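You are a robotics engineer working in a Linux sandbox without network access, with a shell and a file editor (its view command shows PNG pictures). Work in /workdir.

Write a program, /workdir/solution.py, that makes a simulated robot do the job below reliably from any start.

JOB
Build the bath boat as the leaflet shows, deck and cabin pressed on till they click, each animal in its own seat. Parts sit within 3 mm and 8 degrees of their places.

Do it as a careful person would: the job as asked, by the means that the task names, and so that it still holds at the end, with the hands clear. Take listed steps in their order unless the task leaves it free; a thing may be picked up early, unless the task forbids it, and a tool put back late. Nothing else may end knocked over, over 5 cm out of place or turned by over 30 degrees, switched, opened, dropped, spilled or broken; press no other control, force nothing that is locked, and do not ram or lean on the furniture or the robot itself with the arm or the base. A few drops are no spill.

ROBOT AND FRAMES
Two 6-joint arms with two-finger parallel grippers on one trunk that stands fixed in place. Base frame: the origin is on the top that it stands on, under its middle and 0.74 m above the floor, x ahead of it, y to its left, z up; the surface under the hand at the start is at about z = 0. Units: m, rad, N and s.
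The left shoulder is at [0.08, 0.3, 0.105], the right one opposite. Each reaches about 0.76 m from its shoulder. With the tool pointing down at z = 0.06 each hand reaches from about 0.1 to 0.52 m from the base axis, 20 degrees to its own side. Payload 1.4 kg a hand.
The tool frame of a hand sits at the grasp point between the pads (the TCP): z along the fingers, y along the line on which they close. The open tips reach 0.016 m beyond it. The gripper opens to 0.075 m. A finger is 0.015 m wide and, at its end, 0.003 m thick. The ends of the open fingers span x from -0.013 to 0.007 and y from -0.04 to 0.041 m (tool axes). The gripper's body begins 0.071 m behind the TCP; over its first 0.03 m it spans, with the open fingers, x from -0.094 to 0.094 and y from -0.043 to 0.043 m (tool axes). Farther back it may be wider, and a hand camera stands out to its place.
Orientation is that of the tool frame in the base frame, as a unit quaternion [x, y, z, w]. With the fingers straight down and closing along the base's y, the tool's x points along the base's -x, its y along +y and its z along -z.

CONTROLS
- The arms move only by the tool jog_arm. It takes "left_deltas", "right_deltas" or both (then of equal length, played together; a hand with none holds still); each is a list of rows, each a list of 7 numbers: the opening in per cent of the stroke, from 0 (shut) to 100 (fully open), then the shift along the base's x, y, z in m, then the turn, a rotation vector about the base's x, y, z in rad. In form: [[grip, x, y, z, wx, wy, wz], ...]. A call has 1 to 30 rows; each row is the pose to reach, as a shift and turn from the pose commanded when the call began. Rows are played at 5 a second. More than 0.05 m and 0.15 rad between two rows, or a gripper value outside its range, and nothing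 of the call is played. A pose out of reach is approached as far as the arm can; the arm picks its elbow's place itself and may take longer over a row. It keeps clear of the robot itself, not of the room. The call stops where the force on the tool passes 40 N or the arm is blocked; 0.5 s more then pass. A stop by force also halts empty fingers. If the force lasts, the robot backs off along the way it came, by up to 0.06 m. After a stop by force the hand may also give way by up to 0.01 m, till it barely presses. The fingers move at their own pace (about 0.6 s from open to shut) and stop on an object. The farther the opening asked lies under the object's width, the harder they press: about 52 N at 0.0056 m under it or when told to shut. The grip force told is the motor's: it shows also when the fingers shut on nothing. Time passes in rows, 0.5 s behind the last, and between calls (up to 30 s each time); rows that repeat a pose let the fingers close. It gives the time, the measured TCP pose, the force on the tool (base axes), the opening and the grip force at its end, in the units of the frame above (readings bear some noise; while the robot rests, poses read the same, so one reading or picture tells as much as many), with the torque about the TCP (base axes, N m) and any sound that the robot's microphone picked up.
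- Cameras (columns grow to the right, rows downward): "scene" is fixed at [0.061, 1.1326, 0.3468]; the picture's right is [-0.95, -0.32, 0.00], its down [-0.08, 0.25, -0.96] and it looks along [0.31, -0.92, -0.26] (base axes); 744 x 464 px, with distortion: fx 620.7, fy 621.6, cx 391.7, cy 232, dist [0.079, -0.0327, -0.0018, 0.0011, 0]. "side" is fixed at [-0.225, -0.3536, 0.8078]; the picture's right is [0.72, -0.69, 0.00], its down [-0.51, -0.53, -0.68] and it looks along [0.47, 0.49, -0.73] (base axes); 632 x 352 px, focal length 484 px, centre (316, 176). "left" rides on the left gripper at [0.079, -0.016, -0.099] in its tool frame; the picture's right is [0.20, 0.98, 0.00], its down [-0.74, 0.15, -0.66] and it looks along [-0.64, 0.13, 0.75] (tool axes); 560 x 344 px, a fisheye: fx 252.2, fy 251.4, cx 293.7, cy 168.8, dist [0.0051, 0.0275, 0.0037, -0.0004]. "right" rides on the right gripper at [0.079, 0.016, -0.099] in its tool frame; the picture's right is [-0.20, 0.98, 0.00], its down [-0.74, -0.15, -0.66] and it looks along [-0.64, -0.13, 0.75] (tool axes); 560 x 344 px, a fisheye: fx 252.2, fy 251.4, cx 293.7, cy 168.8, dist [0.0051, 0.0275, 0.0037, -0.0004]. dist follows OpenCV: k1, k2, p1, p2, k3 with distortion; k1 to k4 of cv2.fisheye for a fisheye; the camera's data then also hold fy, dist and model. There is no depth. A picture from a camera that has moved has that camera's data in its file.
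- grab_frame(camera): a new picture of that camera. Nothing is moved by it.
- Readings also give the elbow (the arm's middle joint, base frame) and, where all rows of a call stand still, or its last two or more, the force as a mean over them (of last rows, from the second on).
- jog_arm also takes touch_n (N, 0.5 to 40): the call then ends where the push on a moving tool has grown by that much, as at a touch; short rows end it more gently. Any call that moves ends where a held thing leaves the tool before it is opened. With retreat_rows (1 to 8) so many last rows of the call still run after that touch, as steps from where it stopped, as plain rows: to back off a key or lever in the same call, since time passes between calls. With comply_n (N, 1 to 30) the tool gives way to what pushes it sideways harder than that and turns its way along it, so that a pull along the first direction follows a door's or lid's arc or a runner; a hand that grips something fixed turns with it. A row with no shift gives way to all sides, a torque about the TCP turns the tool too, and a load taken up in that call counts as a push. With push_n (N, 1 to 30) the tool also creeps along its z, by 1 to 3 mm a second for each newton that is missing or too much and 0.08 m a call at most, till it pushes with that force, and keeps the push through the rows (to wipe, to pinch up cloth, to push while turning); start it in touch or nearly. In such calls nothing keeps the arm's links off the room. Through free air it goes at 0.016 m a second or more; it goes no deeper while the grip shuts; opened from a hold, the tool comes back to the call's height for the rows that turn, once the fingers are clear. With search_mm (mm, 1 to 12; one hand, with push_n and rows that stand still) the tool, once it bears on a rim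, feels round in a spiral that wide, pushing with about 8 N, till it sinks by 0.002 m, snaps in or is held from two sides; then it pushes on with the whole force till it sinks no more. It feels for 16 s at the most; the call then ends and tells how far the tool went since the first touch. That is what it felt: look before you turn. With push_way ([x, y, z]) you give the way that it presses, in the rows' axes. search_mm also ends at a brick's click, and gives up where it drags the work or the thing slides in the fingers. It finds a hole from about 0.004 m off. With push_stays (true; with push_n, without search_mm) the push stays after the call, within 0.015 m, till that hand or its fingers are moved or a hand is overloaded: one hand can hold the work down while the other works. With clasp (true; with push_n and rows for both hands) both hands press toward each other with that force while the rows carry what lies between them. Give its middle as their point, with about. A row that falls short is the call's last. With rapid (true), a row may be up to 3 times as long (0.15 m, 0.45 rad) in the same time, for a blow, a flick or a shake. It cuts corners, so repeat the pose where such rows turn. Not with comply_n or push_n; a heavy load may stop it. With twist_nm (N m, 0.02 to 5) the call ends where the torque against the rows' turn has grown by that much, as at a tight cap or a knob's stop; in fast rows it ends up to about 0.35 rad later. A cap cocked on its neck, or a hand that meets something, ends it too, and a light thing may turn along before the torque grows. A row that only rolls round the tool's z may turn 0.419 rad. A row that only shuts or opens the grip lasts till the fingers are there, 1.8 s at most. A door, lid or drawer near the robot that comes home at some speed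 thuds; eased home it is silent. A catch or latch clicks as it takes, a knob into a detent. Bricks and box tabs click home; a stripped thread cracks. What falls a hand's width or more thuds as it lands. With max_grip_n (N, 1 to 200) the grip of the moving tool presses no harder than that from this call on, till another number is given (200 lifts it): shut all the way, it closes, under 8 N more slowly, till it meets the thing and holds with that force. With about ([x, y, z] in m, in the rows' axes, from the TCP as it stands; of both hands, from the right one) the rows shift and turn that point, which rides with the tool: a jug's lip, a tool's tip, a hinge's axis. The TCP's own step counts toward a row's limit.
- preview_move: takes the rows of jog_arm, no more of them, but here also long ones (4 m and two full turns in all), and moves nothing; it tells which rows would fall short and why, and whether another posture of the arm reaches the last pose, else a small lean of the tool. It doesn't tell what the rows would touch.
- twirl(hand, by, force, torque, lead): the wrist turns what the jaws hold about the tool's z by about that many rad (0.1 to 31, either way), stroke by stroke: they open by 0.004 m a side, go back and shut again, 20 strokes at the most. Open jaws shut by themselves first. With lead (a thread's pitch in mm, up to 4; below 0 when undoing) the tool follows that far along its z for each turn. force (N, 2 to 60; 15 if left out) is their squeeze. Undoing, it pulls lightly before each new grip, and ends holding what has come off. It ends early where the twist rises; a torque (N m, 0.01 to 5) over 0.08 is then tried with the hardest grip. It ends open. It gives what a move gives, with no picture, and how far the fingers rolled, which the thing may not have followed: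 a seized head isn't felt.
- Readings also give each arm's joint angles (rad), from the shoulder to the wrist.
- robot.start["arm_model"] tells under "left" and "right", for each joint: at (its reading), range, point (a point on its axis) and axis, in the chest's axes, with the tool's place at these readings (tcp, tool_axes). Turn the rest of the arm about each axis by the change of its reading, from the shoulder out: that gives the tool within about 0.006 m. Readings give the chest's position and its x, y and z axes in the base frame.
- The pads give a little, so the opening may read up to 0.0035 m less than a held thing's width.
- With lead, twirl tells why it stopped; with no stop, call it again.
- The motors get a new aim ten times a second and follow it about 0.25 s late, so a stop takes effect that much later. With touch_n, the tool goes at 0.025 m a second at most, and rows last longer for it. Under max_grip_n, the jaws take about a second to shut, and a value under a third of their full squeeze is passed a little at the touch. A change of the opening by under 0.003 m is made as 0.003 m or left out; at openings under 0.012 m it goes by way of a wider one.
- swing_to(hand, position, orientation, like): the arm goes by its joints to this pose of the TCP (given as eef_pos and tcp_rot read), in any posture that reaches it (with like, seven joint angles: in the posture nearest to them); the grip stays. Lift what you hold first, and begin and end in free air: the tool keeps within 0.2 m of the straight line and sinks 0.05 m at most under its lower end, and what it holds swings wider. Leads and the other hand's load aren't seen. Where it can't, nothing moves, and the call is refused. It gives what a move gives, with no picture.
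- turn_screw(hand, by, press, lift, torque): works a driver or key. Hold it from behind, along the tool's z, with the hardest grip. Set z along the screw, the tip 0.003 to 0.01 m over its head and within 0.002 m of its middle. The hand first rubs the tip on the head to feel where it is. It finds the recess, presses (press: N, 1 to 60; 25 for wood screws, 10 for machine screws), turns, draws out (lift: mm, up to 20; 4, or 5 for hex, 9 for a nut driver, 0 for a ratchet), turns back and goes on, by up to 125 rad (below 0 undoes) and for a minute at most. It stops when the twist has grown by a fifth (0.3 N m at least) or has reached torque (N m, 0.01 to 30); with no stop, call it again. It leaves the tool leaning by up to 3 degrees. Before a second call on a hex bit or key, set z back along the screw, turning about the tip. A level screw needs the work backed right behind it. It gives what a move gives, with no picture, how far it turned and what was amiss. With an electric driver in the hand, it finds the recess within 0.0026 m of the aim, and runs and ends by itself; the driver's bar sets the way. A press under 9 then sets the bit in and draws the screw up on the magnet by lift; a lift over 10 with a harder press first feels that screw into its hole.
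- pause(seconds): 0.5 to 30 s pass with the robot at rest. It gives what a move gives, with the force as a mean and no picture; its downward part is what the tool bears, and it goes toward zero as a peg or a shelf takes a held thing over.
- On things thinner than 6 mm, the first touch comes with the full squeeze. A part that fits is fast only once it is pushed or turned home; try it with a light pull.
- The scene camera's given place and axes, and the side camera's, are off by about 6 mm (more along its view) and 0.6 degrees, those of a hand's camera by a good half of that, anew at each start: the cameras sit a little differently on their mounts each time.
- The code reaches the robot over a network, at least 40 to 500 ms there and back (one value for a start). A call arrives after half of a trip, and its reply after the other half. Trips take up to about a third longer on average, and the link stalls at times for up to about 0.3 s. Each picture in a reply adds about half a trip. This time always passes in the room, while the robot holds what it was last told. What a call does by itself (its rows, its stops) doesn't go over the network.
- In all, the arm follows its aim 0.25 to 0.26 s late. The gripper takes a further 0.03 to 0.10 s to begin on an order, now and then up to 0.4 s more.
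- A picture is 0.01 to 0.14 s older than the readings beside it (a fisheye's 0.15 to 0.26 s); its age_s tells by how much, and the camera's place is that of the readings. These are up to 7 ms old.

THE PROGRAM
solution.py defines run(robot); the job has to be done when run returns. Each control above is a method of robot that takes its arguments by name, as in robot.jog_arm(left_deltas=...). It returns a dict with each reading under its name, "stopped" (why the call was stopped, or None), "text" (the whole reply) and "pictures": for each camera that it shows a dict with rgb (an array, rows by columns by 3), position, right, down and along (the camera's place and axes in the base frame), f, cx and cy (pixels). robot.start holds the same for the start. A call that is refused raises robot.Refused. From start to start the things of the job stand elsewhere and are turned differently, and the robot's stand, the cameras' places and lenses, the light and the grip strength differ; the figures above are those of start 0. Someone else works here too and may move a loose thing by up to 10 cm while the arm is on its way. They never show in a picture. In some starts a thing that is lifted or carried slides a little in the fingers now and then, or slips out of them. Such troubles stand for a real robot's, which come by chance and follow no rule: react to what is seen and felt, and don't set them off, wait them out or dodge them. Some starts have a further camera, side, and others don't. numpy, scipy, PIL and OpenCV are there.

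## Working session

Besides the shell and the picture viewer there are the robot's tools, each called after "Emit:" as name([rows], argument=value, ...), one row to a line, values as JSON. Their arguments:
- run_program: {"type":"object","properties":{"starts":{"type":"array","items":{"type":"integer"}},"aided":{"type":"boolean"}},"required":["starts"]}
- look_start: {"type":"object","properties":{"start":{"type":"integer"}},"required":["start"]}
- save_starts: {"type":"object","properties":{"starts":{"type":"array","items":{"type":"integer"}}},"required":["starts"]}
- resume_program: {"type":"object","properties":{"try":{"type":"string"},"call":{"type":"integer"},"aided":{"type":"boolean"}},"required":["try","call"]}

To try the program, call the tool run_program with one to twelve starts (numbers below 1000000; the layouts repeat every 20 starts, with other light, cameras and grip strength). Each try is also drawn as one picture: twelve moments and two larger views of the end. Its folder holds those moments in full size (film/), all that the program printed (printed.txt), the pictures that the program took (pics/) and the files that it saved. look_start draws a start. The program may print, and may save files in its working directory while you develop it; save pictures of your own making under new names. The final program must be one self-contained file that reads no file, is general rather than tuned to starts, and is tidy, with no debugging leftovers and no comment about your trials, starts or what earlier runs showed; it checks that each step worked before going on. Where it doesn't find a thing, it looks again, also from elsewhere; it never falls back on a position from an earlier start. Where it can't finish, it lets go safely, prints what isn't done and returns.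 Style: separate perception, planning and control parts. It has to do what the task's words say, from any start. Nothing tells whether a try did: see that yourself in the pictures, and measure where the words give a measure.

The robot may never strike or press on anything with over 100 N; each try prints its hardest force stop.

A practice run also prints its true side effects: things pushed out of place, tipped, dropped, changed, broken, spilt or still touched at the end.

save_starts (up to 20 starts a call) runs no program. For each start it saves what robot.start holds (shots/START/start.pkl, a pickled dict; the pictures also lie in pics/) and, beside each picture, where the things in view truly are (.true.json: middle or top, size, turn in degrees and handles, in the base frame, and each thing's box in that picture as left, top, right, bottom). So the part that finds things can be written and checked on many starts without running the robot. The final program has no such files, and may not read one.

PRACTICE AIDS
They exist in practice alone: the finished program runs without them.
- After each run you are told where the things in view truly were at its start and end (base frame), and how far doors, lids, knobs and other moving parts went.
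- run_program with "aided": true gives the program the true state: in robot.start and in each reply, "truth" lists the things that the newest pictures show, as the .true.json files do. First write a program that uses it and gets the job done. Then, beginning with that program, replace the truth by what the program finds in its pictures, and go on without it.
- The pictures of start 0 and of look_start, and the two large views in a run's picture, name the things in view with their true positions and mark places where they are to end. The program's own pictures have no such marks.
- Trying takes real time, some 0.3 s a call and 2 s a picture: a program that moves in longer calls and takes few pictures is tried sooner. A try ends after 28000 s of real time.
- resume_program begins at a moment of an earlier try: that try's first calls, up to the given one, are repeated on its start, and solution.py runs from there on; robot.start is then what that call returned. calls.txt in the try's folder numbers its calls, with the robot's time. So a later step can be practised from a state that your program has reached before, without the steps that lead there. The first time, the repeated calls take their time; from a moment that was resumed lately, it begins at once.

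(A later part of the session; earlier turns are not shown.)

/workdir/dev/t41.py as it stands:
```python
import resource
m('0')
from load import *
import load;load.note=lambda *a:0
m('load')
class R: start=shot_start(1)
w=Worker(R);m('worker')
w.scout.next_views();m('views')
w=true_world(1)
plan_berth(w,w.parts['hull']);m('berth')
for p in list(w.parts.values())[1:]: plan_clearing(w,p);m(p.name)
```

```bash
cd /workdir; cat src/36_world*
```

```text
# ======================================================================================
# Perception: the world as the cameras show it
# ======================================================================================


def joints_read(sign, angles, position):
    """The joints as read, sharpened by the finer reading of the tool's position."""
    joints = np.delete(angles, 2)
    frames = link_frames(sign, joints)
    moves = joint_twists(sign, frames)[:3]
    gap = position - frames[6, :3, 3]
    return joints + moves.T @ np.linalg.solve(moves @ moves.T + 0.02 * np.eye(3), gap)


def table_colour(view):
    """The bluest of the pale colours that cover much of the work zone."""
    pixels = np.stack(np.meshgrid(np.arange(0, view.width, 5), np.arange(0, view.height, 5)), -1)
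    colours = cv2.blur(view.rgb, (5, 5))[::5, ::5]
    ground = ground_points(view, view.rays(pixels) @ view.pose[:3, :3].T, 0)
    colours = colours[view.shows(pixels) & in_work_zone(ground) & (colours.mean(-1) > 45)]
    tints = colour_features(colours / 128)[:, :2]
    blueness = tints[:, 1] - tints[:, 0]
    company = cKDTree(tints).query_ball_point(tints, 0.006, return_length=True) * (blueness < 0.2)
    tint = tints[np.argmax(np.where(company > 0.25 * company.max(), blueness, -1))]
    for _ in range(8):
        alike = norm(tints - tint) < 0.012
        tint = tints[alike].mean(0)
    return colours[alike].mean(0) / colours[alike].mean() * np.percentile(colours[alike].mean(1), 60)


class Camera(Node):
    def __init__(self, belief, picture, arm=None):
        seen_from = View(picture).pose
        if arm is None:
            super().__init__(belief, None, seen_from, spread(8, 0.7))
        else:
            self.mount = invert(ideal_tool(arm.sign, arm.joints)) @ seen_from
            super().__init__(belief, arm, self.mount, spread(3.5, 0.35))
        self.white, self.pictures, self.view = None, 0, None

    def doubt_at(self, point):
        """How far off a thing at this point may seem, from the doubt about the camera alone."""
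        return self.belief.doubt(lever(np.eye(3), point - self.frame[:3, 3]) @ self.jacobian())

    def develop(self, picture):
        self.view = view = View(picture)
        if self.parent is not None:
            arm = self.parent
            joints = ideal_joints(arm.sign, view.pose @ invert(self.mount))
            if np.all(np.abs(joints - arm.joints) < 0.1):
                arm.read(joints, arm.drive)
        view.pose = self.frame
        if self.white is None:
            self.white = table_colour(view)
        view.colour = view.rgb / self.white
        self.pictures += 1
        return view


class Thing(Node):
    """A part: loose on the table, held by an arm, or sitting on another part."""

    def __init__(self, belief, design):
        super().__init__(belief, None, np.eye(4), spread(0, 0))
        self.design, self.name, self.mesh = design, design.name, design.mesh
        self.found = False
        self.touched = False  # whether a hand, or what it holds, may be moving it
        self.may_lie = False  # whether it is also looked for lying on its side
        self.dislike = 0.0  # for each grasp, how badly it and its like have done
        self.taken_from = np.eye(4)  # where it was last picked up
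        self.denials = 0  # how many pictures in a row have spoken against it
        self.repeats = 0  # how many pictures have shown it sitting in the fingers as it does now
        self.forget_turns()

    def forget_turns(self):
        self.turn_votes = np.zeros(12 // (self.design.turns or 12))
        self.turn_views = np.zeros((1, 3))  # whence its turns were compared, scaled by sharpness

    def rename_turn(self, turn):
        """Take it that the thing is turned about its own upright axis from where it was believed."""
        self.local, self.turn_views = self.local @ turn, self.turn_views @ turn[:3, :3]

    @property
    def root(self):
        return self.parent.root if isinstance(self.parent, Thing) else self

    @property
    def loose(self):
        return self.found and self.parent is None

    @property
    def held(self):
        return isinstance(self.parent, ArmModel)

    @property
    def seated(self):
        return isinstance(self.parent, Thing)

    @property
    def upright(self):
        return self.frame[2, 2] > 0.97

    @property
    def rest(self):
        """The way in which it lies, or last lay, as a pose on the table."""
        frame = self.taken_from if self.held else self.frame
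        if frame[2, 2] > 0.97:
            return np.eye(4)
        return shift(*-frame[:2, 3], -carry(frame, self.mesh.corners)[:, 2].min()) @ frame

    @property
    def footprint(self):
        points = carry(self.frame, self.mesh.corners)
        return points[points[:, 2] < points[:, 2].min() + 3 * MM, :2]

    def play(self, millimetres, degrees):
        """The covariance of a chance movement, which keeps an upright thing on the table."""
        if self.held:
            arm = lever(self.parent.frame[:3, :3], self.frame[:3, 3] - self.parent.frame[:3, 3])
            return arm @ spread(millimetres * np.array([1, 0.1, 1]), degrees * np.array([0.3, 1.5, 0.3])) @ arm.T
        if self.loose and not self.touched and self.frame[2, 2] > 0.999 and abs(self.frame[2, 3]) < 1 * MM:
            return spread((millimetres, millimetres, 0), (0, 0, degrees))
        return spread(millimetres, degrees)

    def lay(self, millimetres, degrees):
        """Take it that the thing has come to rest upright on the table."""
        self.hand_to(None, 0)
        kept = np.eye(len(self.belief.cov))[self.span] * np.array([[1, 1, 0, 0, 0, 1]]).T
        self.belief.restate(self.span, kept, lying(millimetres, degrees))
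        self.local = pose(rot_z(heading(self.local)), self.local[:3, 3] * [1, 1, 0])
        self.touched = False

    def lose(self):
        self.hand_to(None, 0)
        self.found, self.touched, self.may_lie = False, False, True


@dataclasses.dataclass(eq=False)
class Guess:
    """Something that has been sighted, but not often or well enough to be relied on."""

    mesh: Mesh
    frame: np.ndarray
    evidence: float = 0.0
    best: float = 0.0


@functools.lru_cache(4)
def joined(members):
    """One mesh for several parts, given as pairs of a mesh and its flattened pose in the first."""
    def moved(kind):
        return [placed(solid, np.reshape(at, (4, 4))[:3, :3], np.reshape(at, (4, 4))[:3, 3] / MM)
                for mesh, at in members for solid in getattr(mesh, kind)]
    return members[0][0] if len(members) == 1 else Mesh(moved("solids"), moved("vague"))


class World:
    """The arms, the cameras and the things, kept up to date from readings and pictures."""

    def __init__(self, start):
        self.belief = Belief()
        self.arms = {side: ArmModel(self.belief, side, self.joints_in(start, side), start[side + "_width"])
                     for side in SIDES}
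        self.cameras = {name: Camera(self.belief, picture, self.arms.get(name))
                        for name, picture in start["pictures"].items()}
        self.parts = {design.name: Thing(self.belief, design) for design in STEPS}
        self.leaflet = Thing(self.belief, LEAFLET)
        self.table, self.guesses = TableMap(), []

    @staticmethod
    def joints_in(reply, side):
        return joints_read(SIDES[side], reply[side + "_joint angles"], reply[side + "_eef_pos"])

    def read(self, reply, commands):
        for side, arm in self.arms.items():
            joints = self.joints_in(reply, side)
            arm.read(joints, np.clip((commands[side] - joints) / 0.005, -1, 1))
            arm.width = reply[side + "_width"]

    def other(self, arm):
        return next(other for other in self.arms.values() if other is not arm)

    @property
    def things(self):
        return [thing for thing in (self.leaflet, *self.parts.values()) if thing.root.found]

    @property
    def missing(self):
        return [part for part in self.parts.values() if not part.found]

    def before_wall(self, points):
        """How far points lie on this side of the wall behind the leaflet."""
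        if not self.leaflet.found:
            return np.ones(points.shape[:-1])
        return WALL_GAP - (points - self.leaflet.frame[:3, 3]) @ rot_z(heading(self.leaflet.frame))[:, 0]

    def group(self, root):
        return [root] + [part for part in self.parts.values() if part.root is root and part is not root]

    def whole_mesh(self, root):
        """The mesh of a part together with all that sits on it."""
        back = invert(root.frame)
        return joined(tuple((part.mesh, tuple((back @ part.frame).round(3).ravel() + 0.0))
                            for part in self.group(root)))

    def bodies(self, without=()):
        """Every known body as a mesh with its frame; leaving out an arm leaves out its fingers."""
        bodies = [(thing.mesh, thing.frame) for thing in self.things if thing not in without]
        for arm in self.arms.values():
            bodies += [*zip(LINKS, arm.links), (PALM, arm.frame)]
            bodies += [(mesh, arm.frame @ shift(y=sign * arm.width / 2))
                       for mesh, sign in zip(FINGERS, BOTH) if arm not in without]
        return bodies + [(POST, np.eye(4))]

    def observe(self, name, picture):
        """Take in a picture. Returns the fit of each thing that it bears out."""
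        look = Look(self, self.cameras[name], picture)
        self._forget_a_little(look.camera)
        if look.camera.pictures <= 8 and name in SIDES and self.arms[name].held is None:
            look.calibrate_mount()
        if not self.leaflet.found:
            look.find_leaflet()
        look.track()
        if self.missing:
            look.search()
        self.guesses = [guess for guess in self.guesses if guess.evidence > 0 and self.missing]
        return look

    def _forget_a_little(self, camera):
        """Keep the belief open to correction, most of all while it rests on few pictures."""
        share = 0.015 + 0.15 / camera.pictures
        if camera.parent is not None:
            span = camera.parent.span
            self.belief.cov[span, span] += np.diag(share * ArmModel.DOUBT) ** 2
        for part in self.parts.values():
            if part.loose:
                part.loosen(part.play(0.15 + 3 * share, 0.1 + 3 * share))


class Look:
    """The work on one picture."""

    def __init__(self, world, camera, picture):
        self.world, self.camera, self.belief = world, camera, world.belief
        self.view = camera.develop(picture)
        self.fits = {}  # the things that the picture bears out
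        self.denied = []  # the things that should show well, and don't
        self.rough = {}  # where things roughly show, in the camera's frame

    def calibrate_mount(self):
        """Find how a hand's camera sits, from the empty fingers that it shows."""
        arm = self.camera.parent
        jacobian = Node.jacobian_against(arm, self.camera)
        fit = Fit(self.view, self.world.bodies([arm]), gripper_mesh(round(arm.width, 4)), arm.frame,
                  self.belief.doubt(jacobian))
        if fit.support > 0.35:
            self._update(jacobian, fit)

    def find_leaflet(self):
        fit = find_leaflet(self.view, self.world.bodies(), self.camera.doubt_at)
        if fit is not None:
            self._adopt(self.world.leaflet, fit)

    def track(self):
        """Fit every known thing in view; give up those that are plainly no longer there."""
        world = self.world
        sizes = {thing: self._size(thing) for thing in world.things}
        seen = sorted((thing for thing in sizes if sizes[thing] > 70),
                      key=lambda thing: (thing is world.leaflet, -sizes[thing]))
        self._align([thing for thing in seen if thing.root.loose and thing is not world.leaflet][:6])
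        for root in dict.fromkeys(thing.root for thing in seen):
            members = [thing for thing in seen if thing.root is root]
            if self._follow(members[0]) or root is not world.leaflet and self._recover(root, members[0]):
                root.denials = 0
                for thing in members[1:]:
                    thing.denials = 0 if self._follow(thing) else thing.denials + (thing in self.denied)
            elif root.loose and not root.touched and root.denials > 2:
                root.lose()

    def _align(self, things):
        """If the camera's own pose is in doubt, first find roughly where all things show."""
        if len(things) > 1:
            first, prior = things[0], self._prior(things[0])
            if blur(self.view, first.mesh, first.frame, prior)[1] > 2:
                move = align(self.view, self.world.bodies(things),
                             [(thing.mesh, thing.frame) for thing in things], prior)
                self.rough = {thing: invert(self.view.pose) @ move @ thing.frame for thing in things}

    def _size(self, thing):
        _, _, shown, size = sighting(self.view, self.world.bodies([thing]), thing.mesh, thing.frame)
        return size * (shown[:INNER_POINTS].mean() > 0.15)

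    def _prior(self, thing):
        return self.belief.doubt(thing.jacobian_against(self.camera))

    def _update(self, jacobian, fit, weight=1.0):
        self.belief.update(jacobian, *(weight * term for term in fit.measurement()))
        self.view.pose = self.camera.frame

    def _follow(self, thing):
        """Fit a thing where it is believed to be."""
        others = self.world.bodies([thing])
        guess = self.view.pose @ self.rough[thing] if thing in self.rough else None
        fit = Fit(self.view, others, thing.mesh, thing.frame, self._prior(thing), guess)
        if guess is not None and not fit.good:
            fit = Fit(self.view, others, thing.mesh, thing.frame, fit.prior)
        if thing.root.held or thing.root.touched:
            fit = self._allow_for_shift(thing, fit)
        if fit.size > 250 and fit.fill > 0.1 and fit.shown > 0.5:
            fit = self._compare_turns(thing, fit)
        if fit.good:
            same_view = thing.parent is not None and thing.parent is self.camera.parent
            thing.repeats = (thing.repeats + 1) * same_view
            self._update(thing.jacobian_against(self.camera), fit, max(thing.repeats, 1) ** -2.0)
            self.fits[thing] = fit
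        elif fit.plain:
            self.denied.append(thing)
        return fit.good

    def _allow_for_shift(self, thing, fit):
        """Loosen a thing that is being handled if the picture says that it has shifted."""
        root = thing.root
        if any(other.root is root for other in self.fits):
            return fit
        play = root.play(2.5, min(4, 0.25 / root.mesh.radius))
        arm = lever(np.eye(3), thing.frame[:3, 3] - root.frame[:3, 3])
        wide = Fit(self.view, fit.others, thing.mesh, thing.frame, fit.prior + arm @ play @ arm.T,
                   fit.frame, (6, 3, 2))
        odds = wide.evidence(wide.prior) - wide.evidence(fit.prior)
        odds > 2 and note("shift", thing.name, round(odds, 1), round(fit.support, 2), round(wide.support, 2), show6(wide.step))
        if not wide.good or wide.support < fit.support - 0.02 or odds < (8 if root.held else 2):
            return fit
        root.loosen(play)
        root.repeats = 0
        return wide

    def _compare_turns(self, thing, fit):
        """A small part's outline says little about the way it faces: let its paints decide."""
        eye = unit(carry(invert(thing.frame), self.view.pose[:3, 3])) * fit.scale
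        if (thing.design.turns == ROUND or thing.mesh.radius > 0.05
                or np.max(thing.turn_views @ eye) > 0.85 * fit.scale ** 2):
            return fit
        axis = np.r_[0, 0, 0, thing.frame[:3, 2]]
        doubt = thing.play(1.5, 0) + np.outer(axis, axis) * (12 * DEG) ** 2
        turns = pose(rot_z(np.arange(len(thing.turn_votes)) * 30 * DEG))
        rivals = [Fit(self.view, fit.others, thing.mesh, frame, fit.prior + doubt, frame, (3, 2))
                  for frame in fit.frame @ turns]
        scores = np.array([rival.painted() + 0.5 * fit.size * rival.support for rival in rivals])
        thing.turn_votes += (scores - scores.max()) / (fit.size + 500)
        thing.turn_views = np.r_[thing.turn_views, [eye]]
        best = np.argmax(thing.turn_votes + 0.005 * np.eye(len(turns))[0])
        if best == 0 or not rivals[best].good:
            return fit
        note("turn", thing.name, best, thing.turn_votes.round(3))
        thing.rename_turn(turns[best])
        thing.turn_votes = np.roll(thing.turn_votes, -best)
        thing.loosen(doubt)
        return Fit(self.view, fit.others, thing.mesh, thing.frame, self._prior(thing), rivals[best].frame)

    def _recover(self, root, largest):
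        """Fit a thing, with all that sits on it, that has shifted a little."""
        play = root.play(6, min(12, 0.5 / root.mesh.radius))
        others, mesh = self.world.bodies(self.world.group(root)), self.world.whole_mesh(root)
        fit = Fit(self.view, others, mesh, root.frame, self._prior(root) + play)
        if not fit.good or fit.shown < 0.3 or fit.support < 0.35:
            if largest in self.denied and (fit.plain or largest is root):
                root.denials += 1 + (fit.size > 2000) + 2 * (fit.fill < 0)
            return False
        note("recovered", root.name, show6(fit.step))
        root.loosen(play)
        root.repeats = 0
        self._update(root.jacobian_against(self.camera), fit)
        self.fits[largest] = fit
        self.denied = [thing for thing in self.denied if thing is not largest]
        return True

    def search(self):
        """Look for the missing parts, and believe in those that have been sighted well enough."""
        world = self.world
        bodies = world.bodies()
        backdrop = Backdrop(self.view, bodies)
        world.table.take_in(backdrop)
        meshes = {part: world.whole_mesh(part) for part in world.parts.values() if part.parent is None}
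        wanted = {mesh: mesh.rests[:None if part.may_lie and not part.found else 1]
                  for part, mesh in meshes.items()}
        search = Search(backdrop, bodies, lambda points: in_work_zone(points)
                        & (world.before_wall(points) > -0.02), self.camera.doubt_at)
        unsighted = list(world.guesses)
        for fit in search.finds(wanted):
            guess = self._note(fit)
            unsighted = [other for other in unsighted if other is not guess]
            part = next((part for part in world.missing if meshes.get(part) is fit.mesh), None)
            needed = 2.2 if STEEL in fit.mesh.main_paints else 1.2
            if part and self.camera.parent and guess.evidence > needed and fit.weight > 0.5:
                self._adopt(part, fit)
                world.guesses.remove(guess)
        for guess in unsighted:
            _, _, shown, size = sighting(self.view, bodies, guess.mesh, guess.frame)
            guess.evidence -= (shown.mean() > 0.8) * min(size / 500, 1)

    def _note(self, fit):
        """Add a sighting to the guess that it agrees with, or to a new one."""
        def apart(guess):
            return norm(guess.frame[:3, 3] - fit.frame[:3, 3]) + (guess.mesh is not fit.mesh)

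        guess = min(self.world.guesses, key=apart, default=None)
        if guess is None or apart(guess) > 0.045:
            guess = Guess(fit.mesh, fit.frame)
            self.world.guesses.append(guess)
        guess.evidence += fit.weight
        if fit.weight >= guess.best:
            guess.frame, guess.best = fit.frame, fit.weight
        return guess

    def _adopt(self, thing, fit):
        """Bring a newly found thing into the belief."""
        upright = fit.frame[2, 2] > 0.97
        frame = pose(rot_z(heading(fit.frame)), fit.frame[:3, 3] * [1, 1, 0]) if upright else fit.frame
        thing.put(None, frame, lying(30, 20) if upright else spread((30, 30, 1.5), 10))
        thing.found, thing.denials = True, 0
        thing.forget_turns()
        self.fits[thing] = Fit(self.view, self.world.bodies(self.world.group(thing)), fit.mesh, frame,
                               self._prior(thing), fit.frame, (3, 2))
        self._update(thing.jacobian_against(self.camera), self.fits[thing])
```

```bash
cd /workdir/dev; cat t41.py; echo ------; cat t42.py; echo ------; cat t29.py; echo -----; cat load.py; echo ----; cat build.py; cat ../src/00_header.py
```

```text
import resource
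m('0')
from load import *
import load;load.note=lambda *a:0
m('load')
class R: start=shot_start(1)
w=Worker(R);m('worker')
w.scout.next_views();m('views')
w=true_world(1)
plan_berth(w,w.parts['hull']);m('berth')
for p in list(w.parts.values())[1:]: plan_clearing(w,p);m(p.name)
------
from t29 import *
def show(w,p):
    for a in w.arms.values():
        a.balks=[];st=Station(w,p,p.frame);c=st.costs(a)+st.grasps.costs;o=np.argsort(c)[:np.isfinite(c).sum()];print(' ',a.side,len(o))
        seen=set()
        for k in o:
            q=st.postures(a,np.array([k]))[0,0];key=tuple((q/.3).round())
            if key not in seen and len(seen)<4: seen.add(key);print('    ',st.grasps.kinds[k],c[k].round(1),q.round(2),(np.ravel(st._room(a,st.grasps.widths[k]+PICK_SLACK)._own_gaps(q[None]))/MM).round(1))
if __name__=='__main__':
  for r,nm in (('020_start43','lion'),('020_start51','giraffe'),('020_start49','giraffe'),('020_start48','lion')):
    w=snap(r,[n for n in snaps(r) if n>150][0])[0];p=w.parts[nm];print(r,nm,p.frame[:2,3],heading(p.frame)/DEG);show(w,p)
  for i in range(20):
    w=true_world(i)
    for p in w.parts.values():
        if min(FOOT_SPACE.distance(carry(invert(foot_of(s)),p.frame[:3,3])) for s in BOTH)<.055: print(i,p.name,p.frame[:2,3]);show(w,p)
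------
from load import *
import load;load.note=lambda *a:0
def detail(w,p,arm):
    st=Station(w,p,p.frame);g=st.grasps;al=np.arange(len(g.tools));rc=st.reach_costs(arm,al)
    ok=np.flatnonzero(np.isfinite(rc));rows=[]
    names={id(t.mesh):t.name for t in w.things}
    for k in ok:
        po=st.postures(arm,np.array([k]))[:,0]
        room=st._room(arm,min(g.widths[k]+PICK_SLACK,STROKE))
        out=[]
        for q,nm in zip(po,'gls'):
            links=arm.links_at(q[None]);hand=carry(links[:,6],room.hand[:,:3])
            sets={'hand':(hand,room.hand[:,3])}
            for j,pr in LINK_PROBES.items(): sets['L%d'%j]=(carry(links[:,j],pr[:,:3]),pr[:,3])
            for sn,(pts,rad) in sets.items():
                for mesh,frame,margin in room.bodies:
                    out.append((gaps_to(mesh,frame,pts,rad,0.06)[0],nm,sn,names.get(id(mesh),'robot'),margin))
                out.append((np.min(w.before_wall(pts)-rad),nm,sn,'wall',0.02))
            front=room.hand[:,2]>-0.13
            for j in range(4): out.append((gaps_to(LINKS[j],links[:,j],hand[:,front],room.hand[front,3])[0],nm,'hand','self%d'%j,0))
        out.sort(key=lambda o:guarded(o[0],o[4]))
        rows.append((guarded(out[0][0],out[0][4]),g.kinds[k],round(rc[k],1),po[0].round(2),['%.0f %s %s %s'%(o[0]*1000,*o[1:4]) for o in out[:3]]))
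    for r in sorted(rows,key=lambda r:-r[0])[:8]: print(*r[1:])
if __name__=='__main__':
    w=true_world(1);detail(w,w.parts['fore funnel'],w.arms['right'])
    w=true_world(11);print(w.table.wall);detail(w,w.parts['hood'],w.arms['right']);print();detail(w,w.parts['hood'],w.arms['left'])
-----
import os
os.environ.setdefault('OPENBLAS_NUM_THREADS','1')
import pickle,json,glob,time,sys
def _load(*files):
    for f in files: exec(compile(open(f if f[0]=='/' else '/workdir/'+f).read(),f,'exec'),globals())
_load(*sorted(glob.glob('/workdir/src/*.py')))
np.set_printoptions(precision=4,suppress=True,linewidth=170)
_load('dev/tools.py','dev/snap.py')
----
import glob,sys
src='\n\n'.join(open(f).read().strip('\n')+'\n' for f in sorted(glob.glob('/workdir/src/*.py')))
if 'final' not in sys.argv:
    src="import os\nos.environ.setdefault('OPENBLAS_NUM_THREADS','1')\n"+src+'\n'+''.join(open('/workdir/dev/'+f).read() for f in ['tools.py','snap.py']+[a for a in sys.argv[1:]]+['debug.py'])
open('/workdir/solution.py','w').write(src);print(len(src.splitlines()),'lines')
import contextlib
import dataclasses
import functools
import itertools
import math

import cv2
import numpy as np
from scipy import ndimage
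from scipy.linalg import block_diag
from scipy.sparse.csgraph import dijkstra
from scipy.spatial import ConvexHull, cKDTree
from scipy.spatial.transform import Rotation
```

```bash
cd /workdir; sed -n 1,261p src/20_mesh.py
```

```text
# ======================================================================================
# Models: meshes
# ======================================================================================

(TABLE, RED, WHITE, YELLOW, LEMON, OCHRE, BROWN, ORANGE, GREEN, BLUE, PURPLE, BLACK, STEEL,
 GLASS, PRINT, MIRROR) = range(16)
VIEWPOINTS = sphere_points(110)
INNER_POINTS, OUTER_POINTS = 96, 32
FIELD_MARGIN = 12


def loft(rings, paint, tube=False):
    """A solid skinned over a stack of outlines (mm); a tube joins its last to its first."""
    rings = np.array(rings, float)
    if tube:
        rings = np.concatenate([rings, rings[:1]])
    else:
        ends = rings[[0, -1]].mean(1, keepdims=True) * np.ones_like(rings[:2])
        rings = np.concatenate([ends[:1], rings, ends[1:]])
    index = np.arange(rings[..., 0].size).reshape(rings.shape[:2])
    a, b = index[:-1], np.roll(index[:-1], -1, 1)
    c, d = np.roll(index[1:], -1, 1), index[1:]
    faces = np.stack([np.stack([a, b, c], -1), np.stack([a, c, d], -1)], 2).reshape(-1, 3)
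    return rings.reshape(-1, 3), faces, np.repeat(np.broadcast_to(paint, a.shape).ravel(), 2)


def at_height(outline, z):
    return np.c_[outline, np.full(len(outline), z)]


def rectangle(x0, x1, y0, y1):
    return np.array([(x0, y0), (x1, y0), (x1, y1), (x0, y1)], float)


def centred(length, width, x=0.0):
    return rectangle(x - length / 2, x + length / 2, -width / 2, width / 2)


def mirrored(half):
    """The whole of an outline of which the port half is given from stern to bow."""
    half = np.array(half, float)
    return np.concatenate([half * [1, -1], half[::-1]])


def inset(outline, distance):
    inward = unit(np.roll(outline, -1, 0) - outline) @ [[0, 1], [-1, 0]]
    before = np.roll(inward, 1, 0)
    return outline + distance * (inward + before) / (1 + np.sum(inward * before, 1))[:, None]


def prism(outline, z0, z1, paint):
    """An upright solid on any simple anticlockwise outline."""
    outline = np.array(outline, float)
    count = len(outline)
    left, cap = list(range(count)), []
    while len(left) > 2:
        for k in range(len(left)):
            ear = [left[k - 2], left[k - 1], left[k]]
            inward = (np.roll(outline[ear], -1, 0) - outline[ear]) @ [[0, 1], [-1, 0]]
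            depth = np.sum((outline[left, None] - outline[ear]) * inward, 2)
            if depth[k, 0] > 1e-6 and np.sum(depth.min(1) > -1e-6) == 3:
                cap.append(ear)
                left.remove(ear[1])
                break
    a, b, cap = np.arange(count), np.roll(np.arange(count), -1), np.array(cap)
    faces = np.concatenate([cap[:, ::-1], cap + count, np.c_[a, b, b + count],
                            np.c_[a, b + count, a + count]])
    corners = np.concatenate([at_height(outline, z0), at_height(outline, z1)])
    return corners, faces, np.full(len(faces), paint)


def hollow(outer, inner, z0, z1, paint):
    return loft([at_height(outer, z0), at_height(outer, z1), at_height(inner, z1),
                 at_height(inner, z0)], paint, tube=True)


def lathe(profile, paint, at=(0, 0, 0), sides=20, tube=False):
    """A solid of revolution from (radius, height) pairs."""
    angles = np.arange(sides) * 2 * np.pi / sides
    circle = np.c_[np.cos(angles), np.sin(angles)]
    return loft([at_height(circle * r, z) + at for r, z in profile], paint, tube)


def torus(radius, thickness, paint, sides=24, rounds=12):
    angles = np.arange(rounds) * 2 * np.pi / rounds
    profile = np.c_[radius + thickness * np.cos(angles), thickness * np.sin(angles)]
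    return lathe(profile, paint, sides=sides, tube=True)


def ball(centre, radii, paint, sides=16):
    angles = np.linspace(0, np.pi, sides // 2 + 1)[1:-1]
    corners, faces, paints = lathe(np.c_[np.sin(angles), -np.cos(angles)], paint, sides=sides)
    corners[:sides, 2], corners[-sides:, 2] = -1, 1
    return corners * radii + centre, faces, paints


def placed(solid, rotation, position=(0, 0, 0)):
    return solid[0] @ rotation.T + position, solid[1], solid[2]


def upended(solid, position=(0, 0, 0)):
    """A solid drawn in the x-y plane, stood up into the x-z plane."""
    return placed(solid, rot_x(np.pi / 2), position)


def rod(start, end, radii, paint, sides=8):
    way = np.subtract(end, start).astype(float)
    solid = lathe([(radii[0], 0), (radii[1], norm(way))], paint, sides=sides)
    return placed(solid, turn_onto(UP, way), start)


class Mesh:
    """A painted triangle mesh. Its `vague` solids fill space but promise no edges."""

    def __init__(self, solids, vague=(), spacing=2.0):
        self.solids, self.vague = list(solids), list(vague)
        corners, faces, paints, definite = [], [], [], []
        for index, (points, triangles, paint) in enumerate([*solids, *vague]):
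            _, first, same = np.unique(points.round(4) + 0.0, axis=0, return_index=True,
                                       return_inverse=True)
            triangles = first[same.ravel()][triangles]
            real = np.all(triangles != np.roll(triangles, 1, 1), 1)
            triangles = triangles[real]
            if np.linalg.det(points[triangles] - points.mean(0)).sum() < 0:
                triangles = triangles[:, ::-1]
            faces.append(triangles + sum(map(len, corners)))
            corners.append(points * MM)
            paints.append(paint[real])
            definite += [index < len(solids)] * len(triangles)
        self.corners, self.faces = np.concatenate(corners), np.concatenate(faces)
        self.paints = np.concatenate(paints)
        a, b, c = self.corners[self.faces].transpose(1, 0, 2)
        across = np.cross(b - a, c - a)
        self.normals, self.areas = unit(across), norm(across) / 2
        self.levels = np.sum(self.normals * a, 1)
        self.low, self.high = self.corners.min(0), self.corners.max(0)
        self.middle = (self.low + self.high) / 2
        self.radius = norm(self.corners - self.middle).max()
        self._sample_edges(spacing * MM, np.array(definite))

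    def _sample_edges(self, spacing, definite):
        ends = np.sort(np.stack([self.faces, np.roll(self.faces, -1, 1)], -1).reshape(-1, 2), 1)
        order = np.lexsort(ends.T)
        ends, sides = ends[order][::2], (order // 3).reshape(-1, 2)
        bend = np.sum(self.normals[sides[:, 0]] * self.normals[sides[:, 1]], 1)
        border = self.paints[sides[:, 0]] != self.paints[sides[:, 1]]
        way = self.corners[ends[:, 1]] - self.corners[ends[:, 0]]
        wanted = ((bend < 0.9998) | border) & definite[sides[:, 0]]
        counts = np.where(wanted, np.ceil(norm(way) / spacing), 0).astype(int)
        edge = np.repeat(np.arange(len(ends)), counts)
        share = (np.arange(len(edge)) - (np.cumsum(counts) - counts)[edge] + 0.5) / counts[edge]
        self.edge_points = self.corners[ends[edge, 0]] + way[edge] * share[:, None]
        self.edge_ways = way[edge] / counts[edge, None]
        self.edge_faces = sides[edge]
        self.edge_sharp = ((bend < 0.6) | border)[edge]

    def outline_samples(self, eye):
        """Indices of the edge points that are a crease or an outline as seen from `eye`."""
        front = (self.normals @ eye > self.levels)[self.edge_faces]
        return np.flatnonzero((front[:, 0] != front[:, 1]) | (front[:, 0] & self.edge_sharp))

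    def cast(self, eye, rays):
        """Distance and paint of the first face that each unit ray from `eye` meets."""
        depth, paint = np.full(len(rays), np.inf), np.full(len(rays), TABLE)
        offset = self.middle - eye
        reach = offset @ offset - self.radius ** 2
        near = np.flatnonzero(rays @ offset > math.sqrt(reach) if reach > 0 else depth > 0)
        if len(near) == 0:
            return depth, paint
        front = np.flatnonzero(self.normals @ eye > self.levels + 1e-9)
        corners = self.corners[self.faces[front]] - eye
        walls = unit(np.cross(np.roll(corners, -1, 1), corners)).astype(np.float32)
        walls = np.ascontiguousarray(walls.transpose(1, 2, 0))
        for begin in range(0, len(near) if len(front) else 0, 512):
            chunk = near[begin:begin + 512]
            some = rays[chunk].astype(np.float32)
            inside = np.minimum(np.minimum(some @ walls[0], some @ walls[1]), some @ walls[2])
            ray, face = np.divmod(np.flatnonzero(inside > -1e-7), len(front))
            ray, face = chunk[ray], front[face]
            far = ((self.levels[face] - self.normals[face] @ eye)
                   / np.minimum(np.sum(self.normals[face] * rays[ray], 1), -1e-9))
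            order = np.argsort(-far)
            depth[ray[order]], paint[ray[order]] = far[order], self.paints[face[order]]
        return depth, paint

    def _looks(self):
        looks, gap = [], 2.5 * MM + 0.04 * self.radius
        for direction in VIEWPOINTS:
            axes = turn_onto(UP, direction)
            flat = (self.corners - self.middle) @ axes[:, :2]
            low, size = flat.min(0) - 2 * gap, np.ptp(flat, axis=0) + 4 * gap
            grid = low + size * (np.arange(1100)[:, None] * [0.754878, 0.569840] % 1)
            eye, rays = self.middle + direction, unit(grid @ axes[:, :2].T - direction)
            depth, paint = self.cast(eye, rays)
            hits = np.flatnonzero(np.isfinite(depth))
            apart, nearest = cKDTree(grid[hits]).query(grid)
            beside = np.flatnonzero((apart > gap) & (apart < 2 * gap))
            chosen = np.r_[np.resize(hits, INNER_POINTS), np.resize(beside, OUTER_POINTS)]
            source = hits[nearest[chosen]]
            looks.append((eye + rays[chosen] * depth[source, None], paint[source],
                          size.prod() * len(hits) / len(rays)))
        return [np.array(column) for column in zip(*looks)]

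    def looks_from(self, eyes):
        """For each eye: points on the mesh and then beside it, their paints, and its seen area."""
        nearest = np.argmax((eyes - self.middle) @ VIEWPOINTS.T, -1)
        return [column[nearest] for column in self._looks]

    def main_paints(self):
        shares = np.bincount(self._looks[1].ravel()) / self._looks[1].size
        return [paint for paint in np.flatnonzero(shares > 0.15) if paint != MIRROR]

    def centre(self):
        """The centre of mass, were the mesh a thin shell."""
        return self.areas @ self.corners[self.faces].mean(1) / self.areas.sum()

    def rests(self):
        """Poses in which the mesh can stand upright (the first) or lie on its side on level ground."""
        planes = ConvexHull(self.corners - self.centre).equations
        downs, heights = planes[:, :3], -planes[:, 3]
        lowest = np.where(downs @ downs.T > 0.95, heights, np.inf).min(1)
        rests = [np.eye(4)]
        for k in np.argsort(heights):
            tipping = np.max((self.corners - self.centre) @ unit(downs[k] + 0.1 * VIEWPOINTS).T, 0)
            steady = heights[k] < min(lowest[k], tipping.min()) + 0.3 * MM
            if steady and downs[k, 2] < 0.7 and all(rest[2, :3] @ downs[k] > -0.87 for rest in rests):
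                rests.append(pose(turn_onto(downs[k], -UP), UP * (heights[k] + downs[k] @ self.centre)))
        return np.array(rests)

    def skin(self, spacing):
        """Points that cover the whole surface, no farther apart than `spacing`."""
        points = [self.corners]
        for a, b, c in self.corners[self.faces]:
            u = np.linspace(0, 1, int(max(norm(b - a), norm(c - a)) / spacing) + 2)[:, None, None]
            v = np.linspace(0, 1, int(norm(c - b) / spacing) + 2)[:, None]
            points.append((a + u * (b - a + v * (c - b))).reshape(-1, 3))
        return np.concatenate(points)

    def _field(self):
        cell = max(0.7 * MM, self.radius / 140)
        low = self.low - FIELD_MARGIN * cell
        size = np.ceil((self.high - self.low) / cell).astype(int) + 2 * FIELD_MARGIN + 1
        solid = np.zeros(size, bool)
        solid[tuple(np.round((self.skin(0.8 * cell) - low) / cell).astype(int).T)] = True
        empty = ~ndimage.binary_fill_holes(solid)
        return low, cell, ndimage.distance_transform_edt(empty).astype(np.float32)

    def distance(self, points):
        """How far points lie from the solid at least; zero inside it."""
        low, cell, field = self._field
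        at = (points - low) / cell
        within = np.clip(at, 0, np.array(field.shape) - 1)
        index, beyond = (within + 0.5).astype(np.intp), norm(at - within)
        near = field[index[..., 0], index[..., 1], index[..., 2]]
        return cell * np.sqrt(near ** 2 + beyond * (beyond + 2 * FIELD_MARGIN))
```

```bash
cd /workdir; cat src/22_shapes.py src/26_job.py; cat dev/tools.py dev/snap.py dev/debug.py dev/ed.py
```

```text
# ======================================================================================
# Models: the toy's parts, in mm; x points to the bow and z = 0 is a part's underside
# ======================================================================================

SEATS = {"lion": (64.1, 0), "giraffe": (22.1, 21.5), "fox": (22.1, -21.5)}
BOTH = (1, -1)


def hull_mesh():
    rim = mirrored([(-79, 45.5), (25, 45.5), (48, 44.2), (68, 41.6), (88, 36.6), (107, 28.5),
                    (122, 18.5), (132.1, 7.2)])
    keel = rim * [0.94, 0.84]
    keel[[0, -1], 0] = -71.7
    floor = inset(keel + (rim - keel) * 0.1, 2.5)
    cheek = [(-132.5, 19.4), (-78, 19.4), (-78, 40), (-101.6, 40), (-104, 35.9), (-104, 26.7),
             (-111.1, 26.7), (-111.1, 35.9), (-113.5, 40), (-132.5, 40)]
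    return Mesh([loft([at_height(keel, 0), at_height(rim, 40), at_height(inset(rim, 2.5), 40),
                       at_height(floor, 4.1)], RED),
                 hollow(centred(50, 24.5, 9.1), centred(45, 19.5, 9.1), 4.1, 10, RED)]
                + [upended(prism(cheek, s * 37.5, s * 44.5, RED)) for s in BOTH])


def deck_mesh():
    side = [(25, 45.9), (48, 44.6), (68, 42), (88, 37.1), (107, 29.1), (122, 19.4), (132.9, 7.1)]
    seat = [(15.3, 9.3), (15.3, 16), (12.6, 16), (12.6, 9.3)]
    return Mesh([prism(mirrored([(-78.9, 34.1), (-133, 34.1), (-133, 45.8)] + side), 5, 9.3, WHITE),
                 prism(centred(51.6, 39.4, -38.2), 9.3, 19.2, WHITE),
                 lathe([(4.8, 9.3), (4.8, 25.3)], WHITE, (107, 0, 0), 16)]
                + [lathe([(2.9, 9.3), (2.9, 23.2)], WHITE, (-107.1, s * 40, 0), 12) for s in BOTH]
                + [lathe(seat, WHITE, (x, y, 0), 24, True) for x, y in SEATS.values()],
                vague=[prism(inset(mirrored([(-78.9, 45.8)] + side), 5), 0, 5, WHITE)])


def ballast_mesh():
    outline = centred(43.2, 17)
    return Mesh([loft([at_height(outline, 0), at_height(outline, 15.8)], np.array([[MIRROR, MIRROR, STEEL]]).T)])


def wheel_mesh():
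    half = [(2.9, 44.6), (2.9, 36.8), (5.9, 36.8), (5.9, 21), (22.8, 21), (22.8, 18)]
    ends = [lathe([(r, s * y) for r, y in half], YELLOW, sides=28) for s in BOTH]
    paddles = lathe([(20, -18), (20, 18)], YELLOW)
    return Mesh([upended(end, (0, 0, 22.5)) for end in ends], [upended(paddles, (0, 0, 22.5))])


def hood_mesh():
    return Mesh([prism(centred(51.8, 91.9), 0, 15.6, GREEN)])


def cabin_mesh():
    holes = [((x, s * 23, 19.6), (x, s * 24.2, 19.6)) for x in (-17, 0, 17) for s in BOTH]
    holes += [((s * 29, y, 19.6), (s * 30.2, y, 19.6)) for y in (-10, 10) for s in BOTH]
    return Mesh([hollow(centred(59.8, 47.8), centred(53.6, 41.6), 0, 33.4, BLUE)]
                + [rod(*ends, (5.9, 5.9), GLASS, 12) for ends in holes])


def roof_mesh():
    return Mesh([prism(centred(67.8, 53.6), 6.6, 10.8, WHITE)]
                + [lathe([(r, 10.8), (r, 23.2)], WHITE, (x, 0, 0), 16)
                   for x, r in ((-22.1, 4.8), (0, 2.8), (22.1, 4.8))],
                vague=[prism(centred(53, 41), 0, 6.6, WHITE)])


def funnel_mesh():
    profile = [(8.75, 0), (8.75, 25.9), (9.25, 25.9), (9.25, 34), (5.2, 34), (5.2, 0)]
    return Mesh([lathe(profile, np.array([[RED] + [BLACK] * 4 + [RED]]).T, sides=24, tube=True)])


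def mast_mesh():
    return Mesh([lathe([(8.8, 0), (8.8, 13.5), (3.4, 18.4), (3.4, 66)], YELLOW),
                 ball((0, 0, 67.9), 4.5, YELLOW, 12),
                 upended(prism([(0, 46.9), (0, 64.9), (-24.8, 55.8)], -0.7, 0.7, PURPLE))])


def lifebuoy_mesh():
    stripes = np.where(np.arange(24) // 3 % 2, WHITE, ORANGE)
    return Mesh([placed(torus(10.8, 5, stripes), np.eye(3), (0, 0, 5))])


def animal(paint, neck, head, eye):
    return [lathe([(11.8, 0), (11.8, 19.5)] + neck, paint, sides=24),
            ball((0, 0, head), 12.05, paint)] + [ball(np.multiply(eye, (1, s, 1)), 1.4, BLACK, 6)
                                                 for s in BOTH]


def lion_mesh():
    return Mesh(animal(OCHRE, [(7.75, 26.5)], 35.7, (10.5, 4.9, 39.6))
                + [ball((10, 0, 32.7), (3.5, 5, 3.8), WHITE, 10), ball((13.2, 0, 34.8), 1.7, BLACK, 6),
                   placed(torus(12.5, 5, BROWN, 16, 8), rot_y(np.pi / 2), (-2, 0, 35.7))])


def fox_mesh():
    return Mesh(animal(ORANGE, [(7.75, 26.5)], 35.7, (10.5, 4.9, 39.6))
                + [rod((8, 0, 33.3), (17.9, 0, 32.9), (6.9, 1.2), WHITE, 10),
                   ball((18.4, 0, 32.9), 1.6, BLACK, 6), ball((10, 0, 13.2), (2.2, 5.5, 4), WHITE, 10)]
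                + [rod((0, s * 6.9, 44.8), (0, s * 8.9, 54.6), (3, 0.3), ORANGE) for s in BOTH])


def giraffe_mesh():
    solids = animal(LEMON, [(7.35, 27), (5.5, 50.6)], 57.6, (10.5, 4.9, 61.5))
    solids.append(ball((10, 0, 53.6), (7.2, 6.9, 5.5), WHITE, 10))
    for s in BOTH:
        solids += [ball((-0.9, s * 13.1, 63.7), (1.5, 3.5, 2), LEMON, 8),
                   rod((0, s * 3.5, 62), (0, s * 4.4, 72), (1.3, 1.8), BROWN, 6)]
    return Mesh(solids)


def leaflet_mesh():
    """The leaflet faces -x; it leans back on a stand."""
    board = [(-96.5, 0), (-93, 0), (59.5, 263), (56, 265)]
    return Mesh([upended(prism(board, -210, 210, PRINT))], spacing=6,
                vague=[upended(prism([(-90, 0), (96.5, 0), (96.5, 3), (-90, 3)], -210, 210, WHITE)),
                       upended(prism([(-90, 0), (50, 0), (0, 155)], -150, 150, WHITE))])


# ======================================================================================
# Models: the job
# ======================================================================================

ROUND = 0


@dataclasses.dataclass(eq=False)
class Design:
    """A part as the leaflet shows it. Lengths are in mm."""

    name: str
    mesh: Mesh
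    base: str = None  # the part that takes it
    seat: tuple = (0, 0, 0)  # where it sits on that part
    entry: float = 0  # how far over its seat it meets that part, if it is out of line
    turns: int = 1  # in how many ways it can be turned in its seat
    clicks: bool = False

    @property
    def figure(self):
        """Whether it has to face one way in a round seat that doesn't guide it."""
        return self.turns == 1 and self.base is not None and not self.clicks


FUNNEL = funnel_mesh()
STEPS = [
    Design("hull", hull_mesh()),
    Design("ballast", ballast_mesh(), "hull", (9.1, 0, 4.1), 6, 2),
    Design("wheel", wheel_mesh(), "hull", (-107.6, 0, 7.1), 13, 2),
    Design("deck", deck_mesh(), "hull", (0, 0, 35), 5, clicks=True),
    Design("hood", hood_mesh(), "deck", (-107.1, 0, 9.3), 14, 2),
    Design("cabin", cabin_mesh(), "deck", (-38.2, 0, 9.3), 10, 2, clicks=True),
    Design("roof", roof_mesh(), "cabin", (0, 0, 26.8), 6.6, 2),
    Design("aft funnel", FUNNEL, "roof", (-22.1, 0, 10.8), 12.4, ROUND),
    Design("fore funnel", FUNNEL, "roof", (22.1, 0, 10.8), 12.4, ROUND),
    Design("mast", mast_mesh(), "roof", (0, 0, 10.8), 12.4),
    Design("lifebuoy", lifebuoy_mesh(), "deck", (107, 0, 9.3), 16, ROUND),
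    Design("lion", lion_mesh(), "deck", (*SEATS["lion"], 9.3), 6.7),
    Design("giraffe", giraffe_mesh(), "deck", (*SEATS["giraffe"], 9.3), 6.7),
    Design("fox", fox_mesh(), "deck", (*SEATS["fox"], 9.3), 6.7),
]
LEAFLET = Design("leaflet", leaflet_mesh())

TRUE_NAME={'hull':'boat hull','ballast':'ballast weight','wheel':'paddle wheel','deck':'boat deck','hood':'wheel hood','cabin':'boat cabin','roof':'cabin roof','aft funnel':'boat funnel','fore funnel':'boat funnel','mast':'flag mast','lifebuoy':'toy lifebuoy','lion':'toy lion','giraffe':'toy giraffe','fox':'toy fox','leaflet':'boat leaflet'}
TRUE_OFF={'mast':-8.5,'lion':1,'fox':4,'giraffe':3}
def true_frame(name,t):
    R=rot_z(np.radians(t['yaw']+(90 if name=='leaflet' else 0)))
    return pose(R,np.array([*t['centre'][:2],t['centre'][2]-t['size'][2]/2])-R[:,0]*TRUE_OFF.get(name,0)*MM)
def true_frames(things):
    out={};things=list(things)
    for n,tn in TRUE_NAME.items():
        for t in things:
            if t['name']==tn: out[n]=true_frame(n,t);things.remove(t);break
    return out
def shot_truth(i):
    T={}
    for f in glob.glob(f'/workdir/shots/{i}/pics/*.true.json'):
        for t in json.load(open(f))['things']: T[(t['name'],tuple(t['centre']))]=t
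    out=true_frames([t for k,t in sorted(T.items())])
    for f in out.values(): f[2,3]=0
    return out
def shot_start(i): return pickle.load(open(f'/workdir/shots/{i}/start.pkl','rb'))
def canvas(v,scale=1):
    im=np.clip(255*(v.colour*np.array([112,130,146])/190.)**.8,0,255).astype(np.uint8)[:,:,::-1]
    return cv2.resize(im,None,fx=scale,fy=scale,interpolation=cv2.INTER_CUBIC)
def overlay(v,bodies,idx=None,scale=3):
    im=canvas(v,scale)
    for i in (range(len(bodies)) if idx is None else idx):
        e=Edges(v,bodies,i,2,most=3000);r,w,_,_=e.pull(invert(v.pose)@bodies[i][1],.8)
        for u,ww in zip(e.pixels,w/e.weights): cv2.circle(im,tuple(((u+.5)*scale*16-8).round().astype(int)),10,(0,255,0) if ww>.3 else (255,0,255),-1,cv2.LINE_AA,4)
    return im
def tile(ims,cols):
    ims=list(ims)
    while len(ims)%cols: ims.append(ims[0]*0)
    return np.vstack([np.hstack(ims[k:k+cols]) for k in range(0,len(ims),cols)])
def show6(d): return '[%.1f %.1f %.1f | %.1f %.1f %.1f]'%(*(d[:3]/MM),*(d[3:]/DEG))
def part_errors(w,T,names=None):
    out=[]
    for n,p in w.parts.items():
        if names and n not in names: continue
        if not p.root.found: out.append(n+':--');continue
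        c=[k for k in T if k.split()[-1]==n.split()[-1]]
        if not c: continue
        f=p.frame;k=min(c,key=lambda k:norm(T[k][:2,3]-f[:2,3]));tu=p.design.turns
        d=(f[:3,3]-T[k][:3,3])/MM;a=wrap((heading(f)-heading(T[k]))*tu)/tu/DEG if tu else 0
        out.append('%s(%.0f,%.0f;%.0f)'%(n.split()[-1][:4],d[0],d[1],a))
    return ' '.join(out)
def true_world(i):
    s=shot_start(i);w=World(s);T=shot_truth(i)
    for n,f in T.items():
        t=w.leaflet if n=='leaflet' else w.parts[n];t.put(None,f,lying(1,1));t.found=True
    pts=np.array([f[:2,3] for n,f in T.items()]+[(0.06,.3),(0.06,-.3),(0,0)])
    pts=(pts[:,None]+rot_z(np.arange(8)*np.pi/4)[:,:2,0]*.08).reshape(-1,2)
    w.table.sides=ConvexHull(pts).equations
    return w
def hop_text(w,p,h):
    if h is None: return 'NONE'
    g=grasps_of(p.design);t=p.frame@g.tools[h.pick]
    return '%s w%.0f tilt%.0f r%.2f c%.1f%s'%(h.arm.side[0],g.widths[h.pick]/MM,np.degrees(np.arccos(-t[2,2])),norm(t[:2,3]-h.arm.foot[:2,3]),h.cost,'' if h.site is None else ' via(%.2f,%.2f)'%tuple(h.site[:2,3]))
def run_dir(r): return sorted(glob.glob('/workdir/runs/%s*'%r))[0]
def snap(r,n,cam='*'):
    from PIL import Image
    f=sorted(glob.glob(run_dir(r)+'/snap/%03d_%s.pkl'%(n,cam)))[0];w,name,pic,truth=snap_loads(open(f,'rb').read())
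    w.table.points=TableMap().points;pic['rgb']=np.array(Image.open(pic_file(r,n,name)).convert('RGB'));return w,name,pic,truth
def snaps(r): return sorted({int(os.path.basename(f).split('_')[0]) for f in glob.glob(run_dir(r)+'/snap/*.pkl')})
def crop_at(im,uv,size):
    x,y=np.clip((np.array(uv)-size/2).astype(int),0,[im.shape[1]-size,im.shape[0]-size]);return im[y:y+size,x:x+size].copy()
def pic_file(r,n,name):
    if n==0: return run_dir(r)+'/pics/000_%s.png'%name
    fs=sorted(glob.glob(run_dir(r)+'/pics/*.png'),key=lambda f:int(os.path.basename(f).split('_')[0]))
    ns=[k for k in snaps(r) if k];return fs[len(fs)-len(ns)+ns.index(n)]
def note(*a): print('   ',*a,flush=True)
def gap_list(w,arm,q,room=None,n=4):
    room=room or Room.as_it_is(w,arm);names={id(t.mesh):t.name for t in w.things};out=[]
    links=arm.links_at(q[None]);hand=carry(links[:,6],room.hand[:,:3]);sets={'hand':(hand,room.hand[:,3])}
    for j,pr in LINK_PROBES.items(): sets['L%d'%j]=(carry(links[:,j],pr[:,:3]),pr[:,3])
    for sn,(pts,rad) in sets.items():
        for mesh,frame,margin in room.bodies: out.append((gaps_to(mesh,frame,pts,rad,0.08)[0],sn,names.get(id(mesh),'robot'),margin))
        out.append((np.min(w.before_wall(pts)-rad),sn,'wall',0.02))
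    front=room.hand[:,2]>-0.13
    for j in range(4): out.append((gaps_to(LINKS[j],links[:,j],hand[:,front],room.hand[front,3],.08)[0],'hand','self%d'%j,0))
    out.sort(key=lambda o:guarded(o[0],o[3]));return ', '.join('%.0f %s-%s'%(o[0]*1000,*o[1:3]) for o in out[:n])
import pickle, io, time, sys, os
def _named():
    d={'D:'+x.name:x for x in STEPS+[LEAFLET]}
    d.update({'M:'+x.name:x.mesh for x in STEPS+[LEAFLET]})
    return d
class _P(pickle.Pickler):
    names={id(v):k for k,v in _named().items()}
    def persistent_id(s,o):
        if isinstance(o,View): return 'V'
        if isinstance(o,type) and o.__name__ in globals() and globals()[o.__name__] is o and o.__module__==World.__module__: return 'C:'+o.__name__
        return s.names.get(id(o))
class _U(pickle.Unpickler):
    def persistent_load(s,k):
        return None if k=='V' else globals()[k[2:]] if k[0]=='C' else _named()[k]
def snap_dumps(o):
    b=io.BytesIO();_P(b).dump(o);return __import__('zlib').compress(b.getvalue(),1)
def snap_loads(b): return _U(io.BytesIO(__import__('zlib').decompress(b))).load()
np.set_printoptions(precision=4,suppress=True,linewidth=170)
import builtins
def print(*a,**k):
    with open('notes.txt','a') as f: builtins.print(*a,file=f)
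    if str(a[0]).startswith(('Not done','The boat','cpu')): builtins.print(*a)
class _Log:
    def __init__(s,robot):
        s._r=robot;s.start=robot.start;s.Refused=robot.Refused;s.n=0;s.truth=None;s.log=[];s.t=0
    def __getattr__(s,name):
        def call(**kw):
            r=getattr(s._r,name)(**kw);s.n+=1;s.truth=r.get('truth',s.truth);s.t=r.get('time_s',s.t)
            s.log.append((s.n,name,kw,{k:v for k,v in r.items() if k!='pictures'}));return r
        return call
_observe=World.observe
def _obs(w,name,pic):
    os.makedirs('snap',exist_ok=True)
    votes=w.table.points;w.table.points=None
    open('snap/%03d_%s.pkl'%(LOG.n,name),'wb').write(snap_dumps((w,name,{k:v for k,v in pic.items() if k!='rgb'},LOG.truth)));w.table.points=votes
    miss=set(w.missing);t=time.process_time();k=_observe(w,name,pic)
    print('    #%d %s t%.0f %.1fs fits:%s%s%s%s'%(LOG.n,name[0],LOG.t,time.process_time()-t,','.join('%s%d'%(x.name.split()[-1][:3],f.support*10) for x,f in k.fits.items()),
        ' DENIED '+','.join(x.name for x in k.denied) if k.denied else '',' NEW '+','.join(x.name for x in miss-set(w.missing)) if miss-set(w.missing) else '',
        ' LOST '+','.join(x.name for x in set(w.missing)-miss) if set(w.missing)-miss else ''),flush=True)
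    return k
World.observe=_obs
_run=run
def run(robot):
    global LOG
    LOG=_Log(robot)
    try: _run(LOG)
    finally:
        pickle.dump(LOG.log,open('log.pkl','wb'));print('cpu',time.process_time(),'calls',LOG.n)
def sub(f,a,b):
    f='/workdir/src/'+f;s=open(f).read();assert s.count(a)>=1,(f,a);open(f,'w').write(s.replace(a,b))
def between(f,a,b,new):
    f='/workdir/src/'+f;s=open(f).read();i=s.index(a);j=s.index(b,i) if b else len(s);open(f,'w').write(s[:i]+new+s[j:])
```

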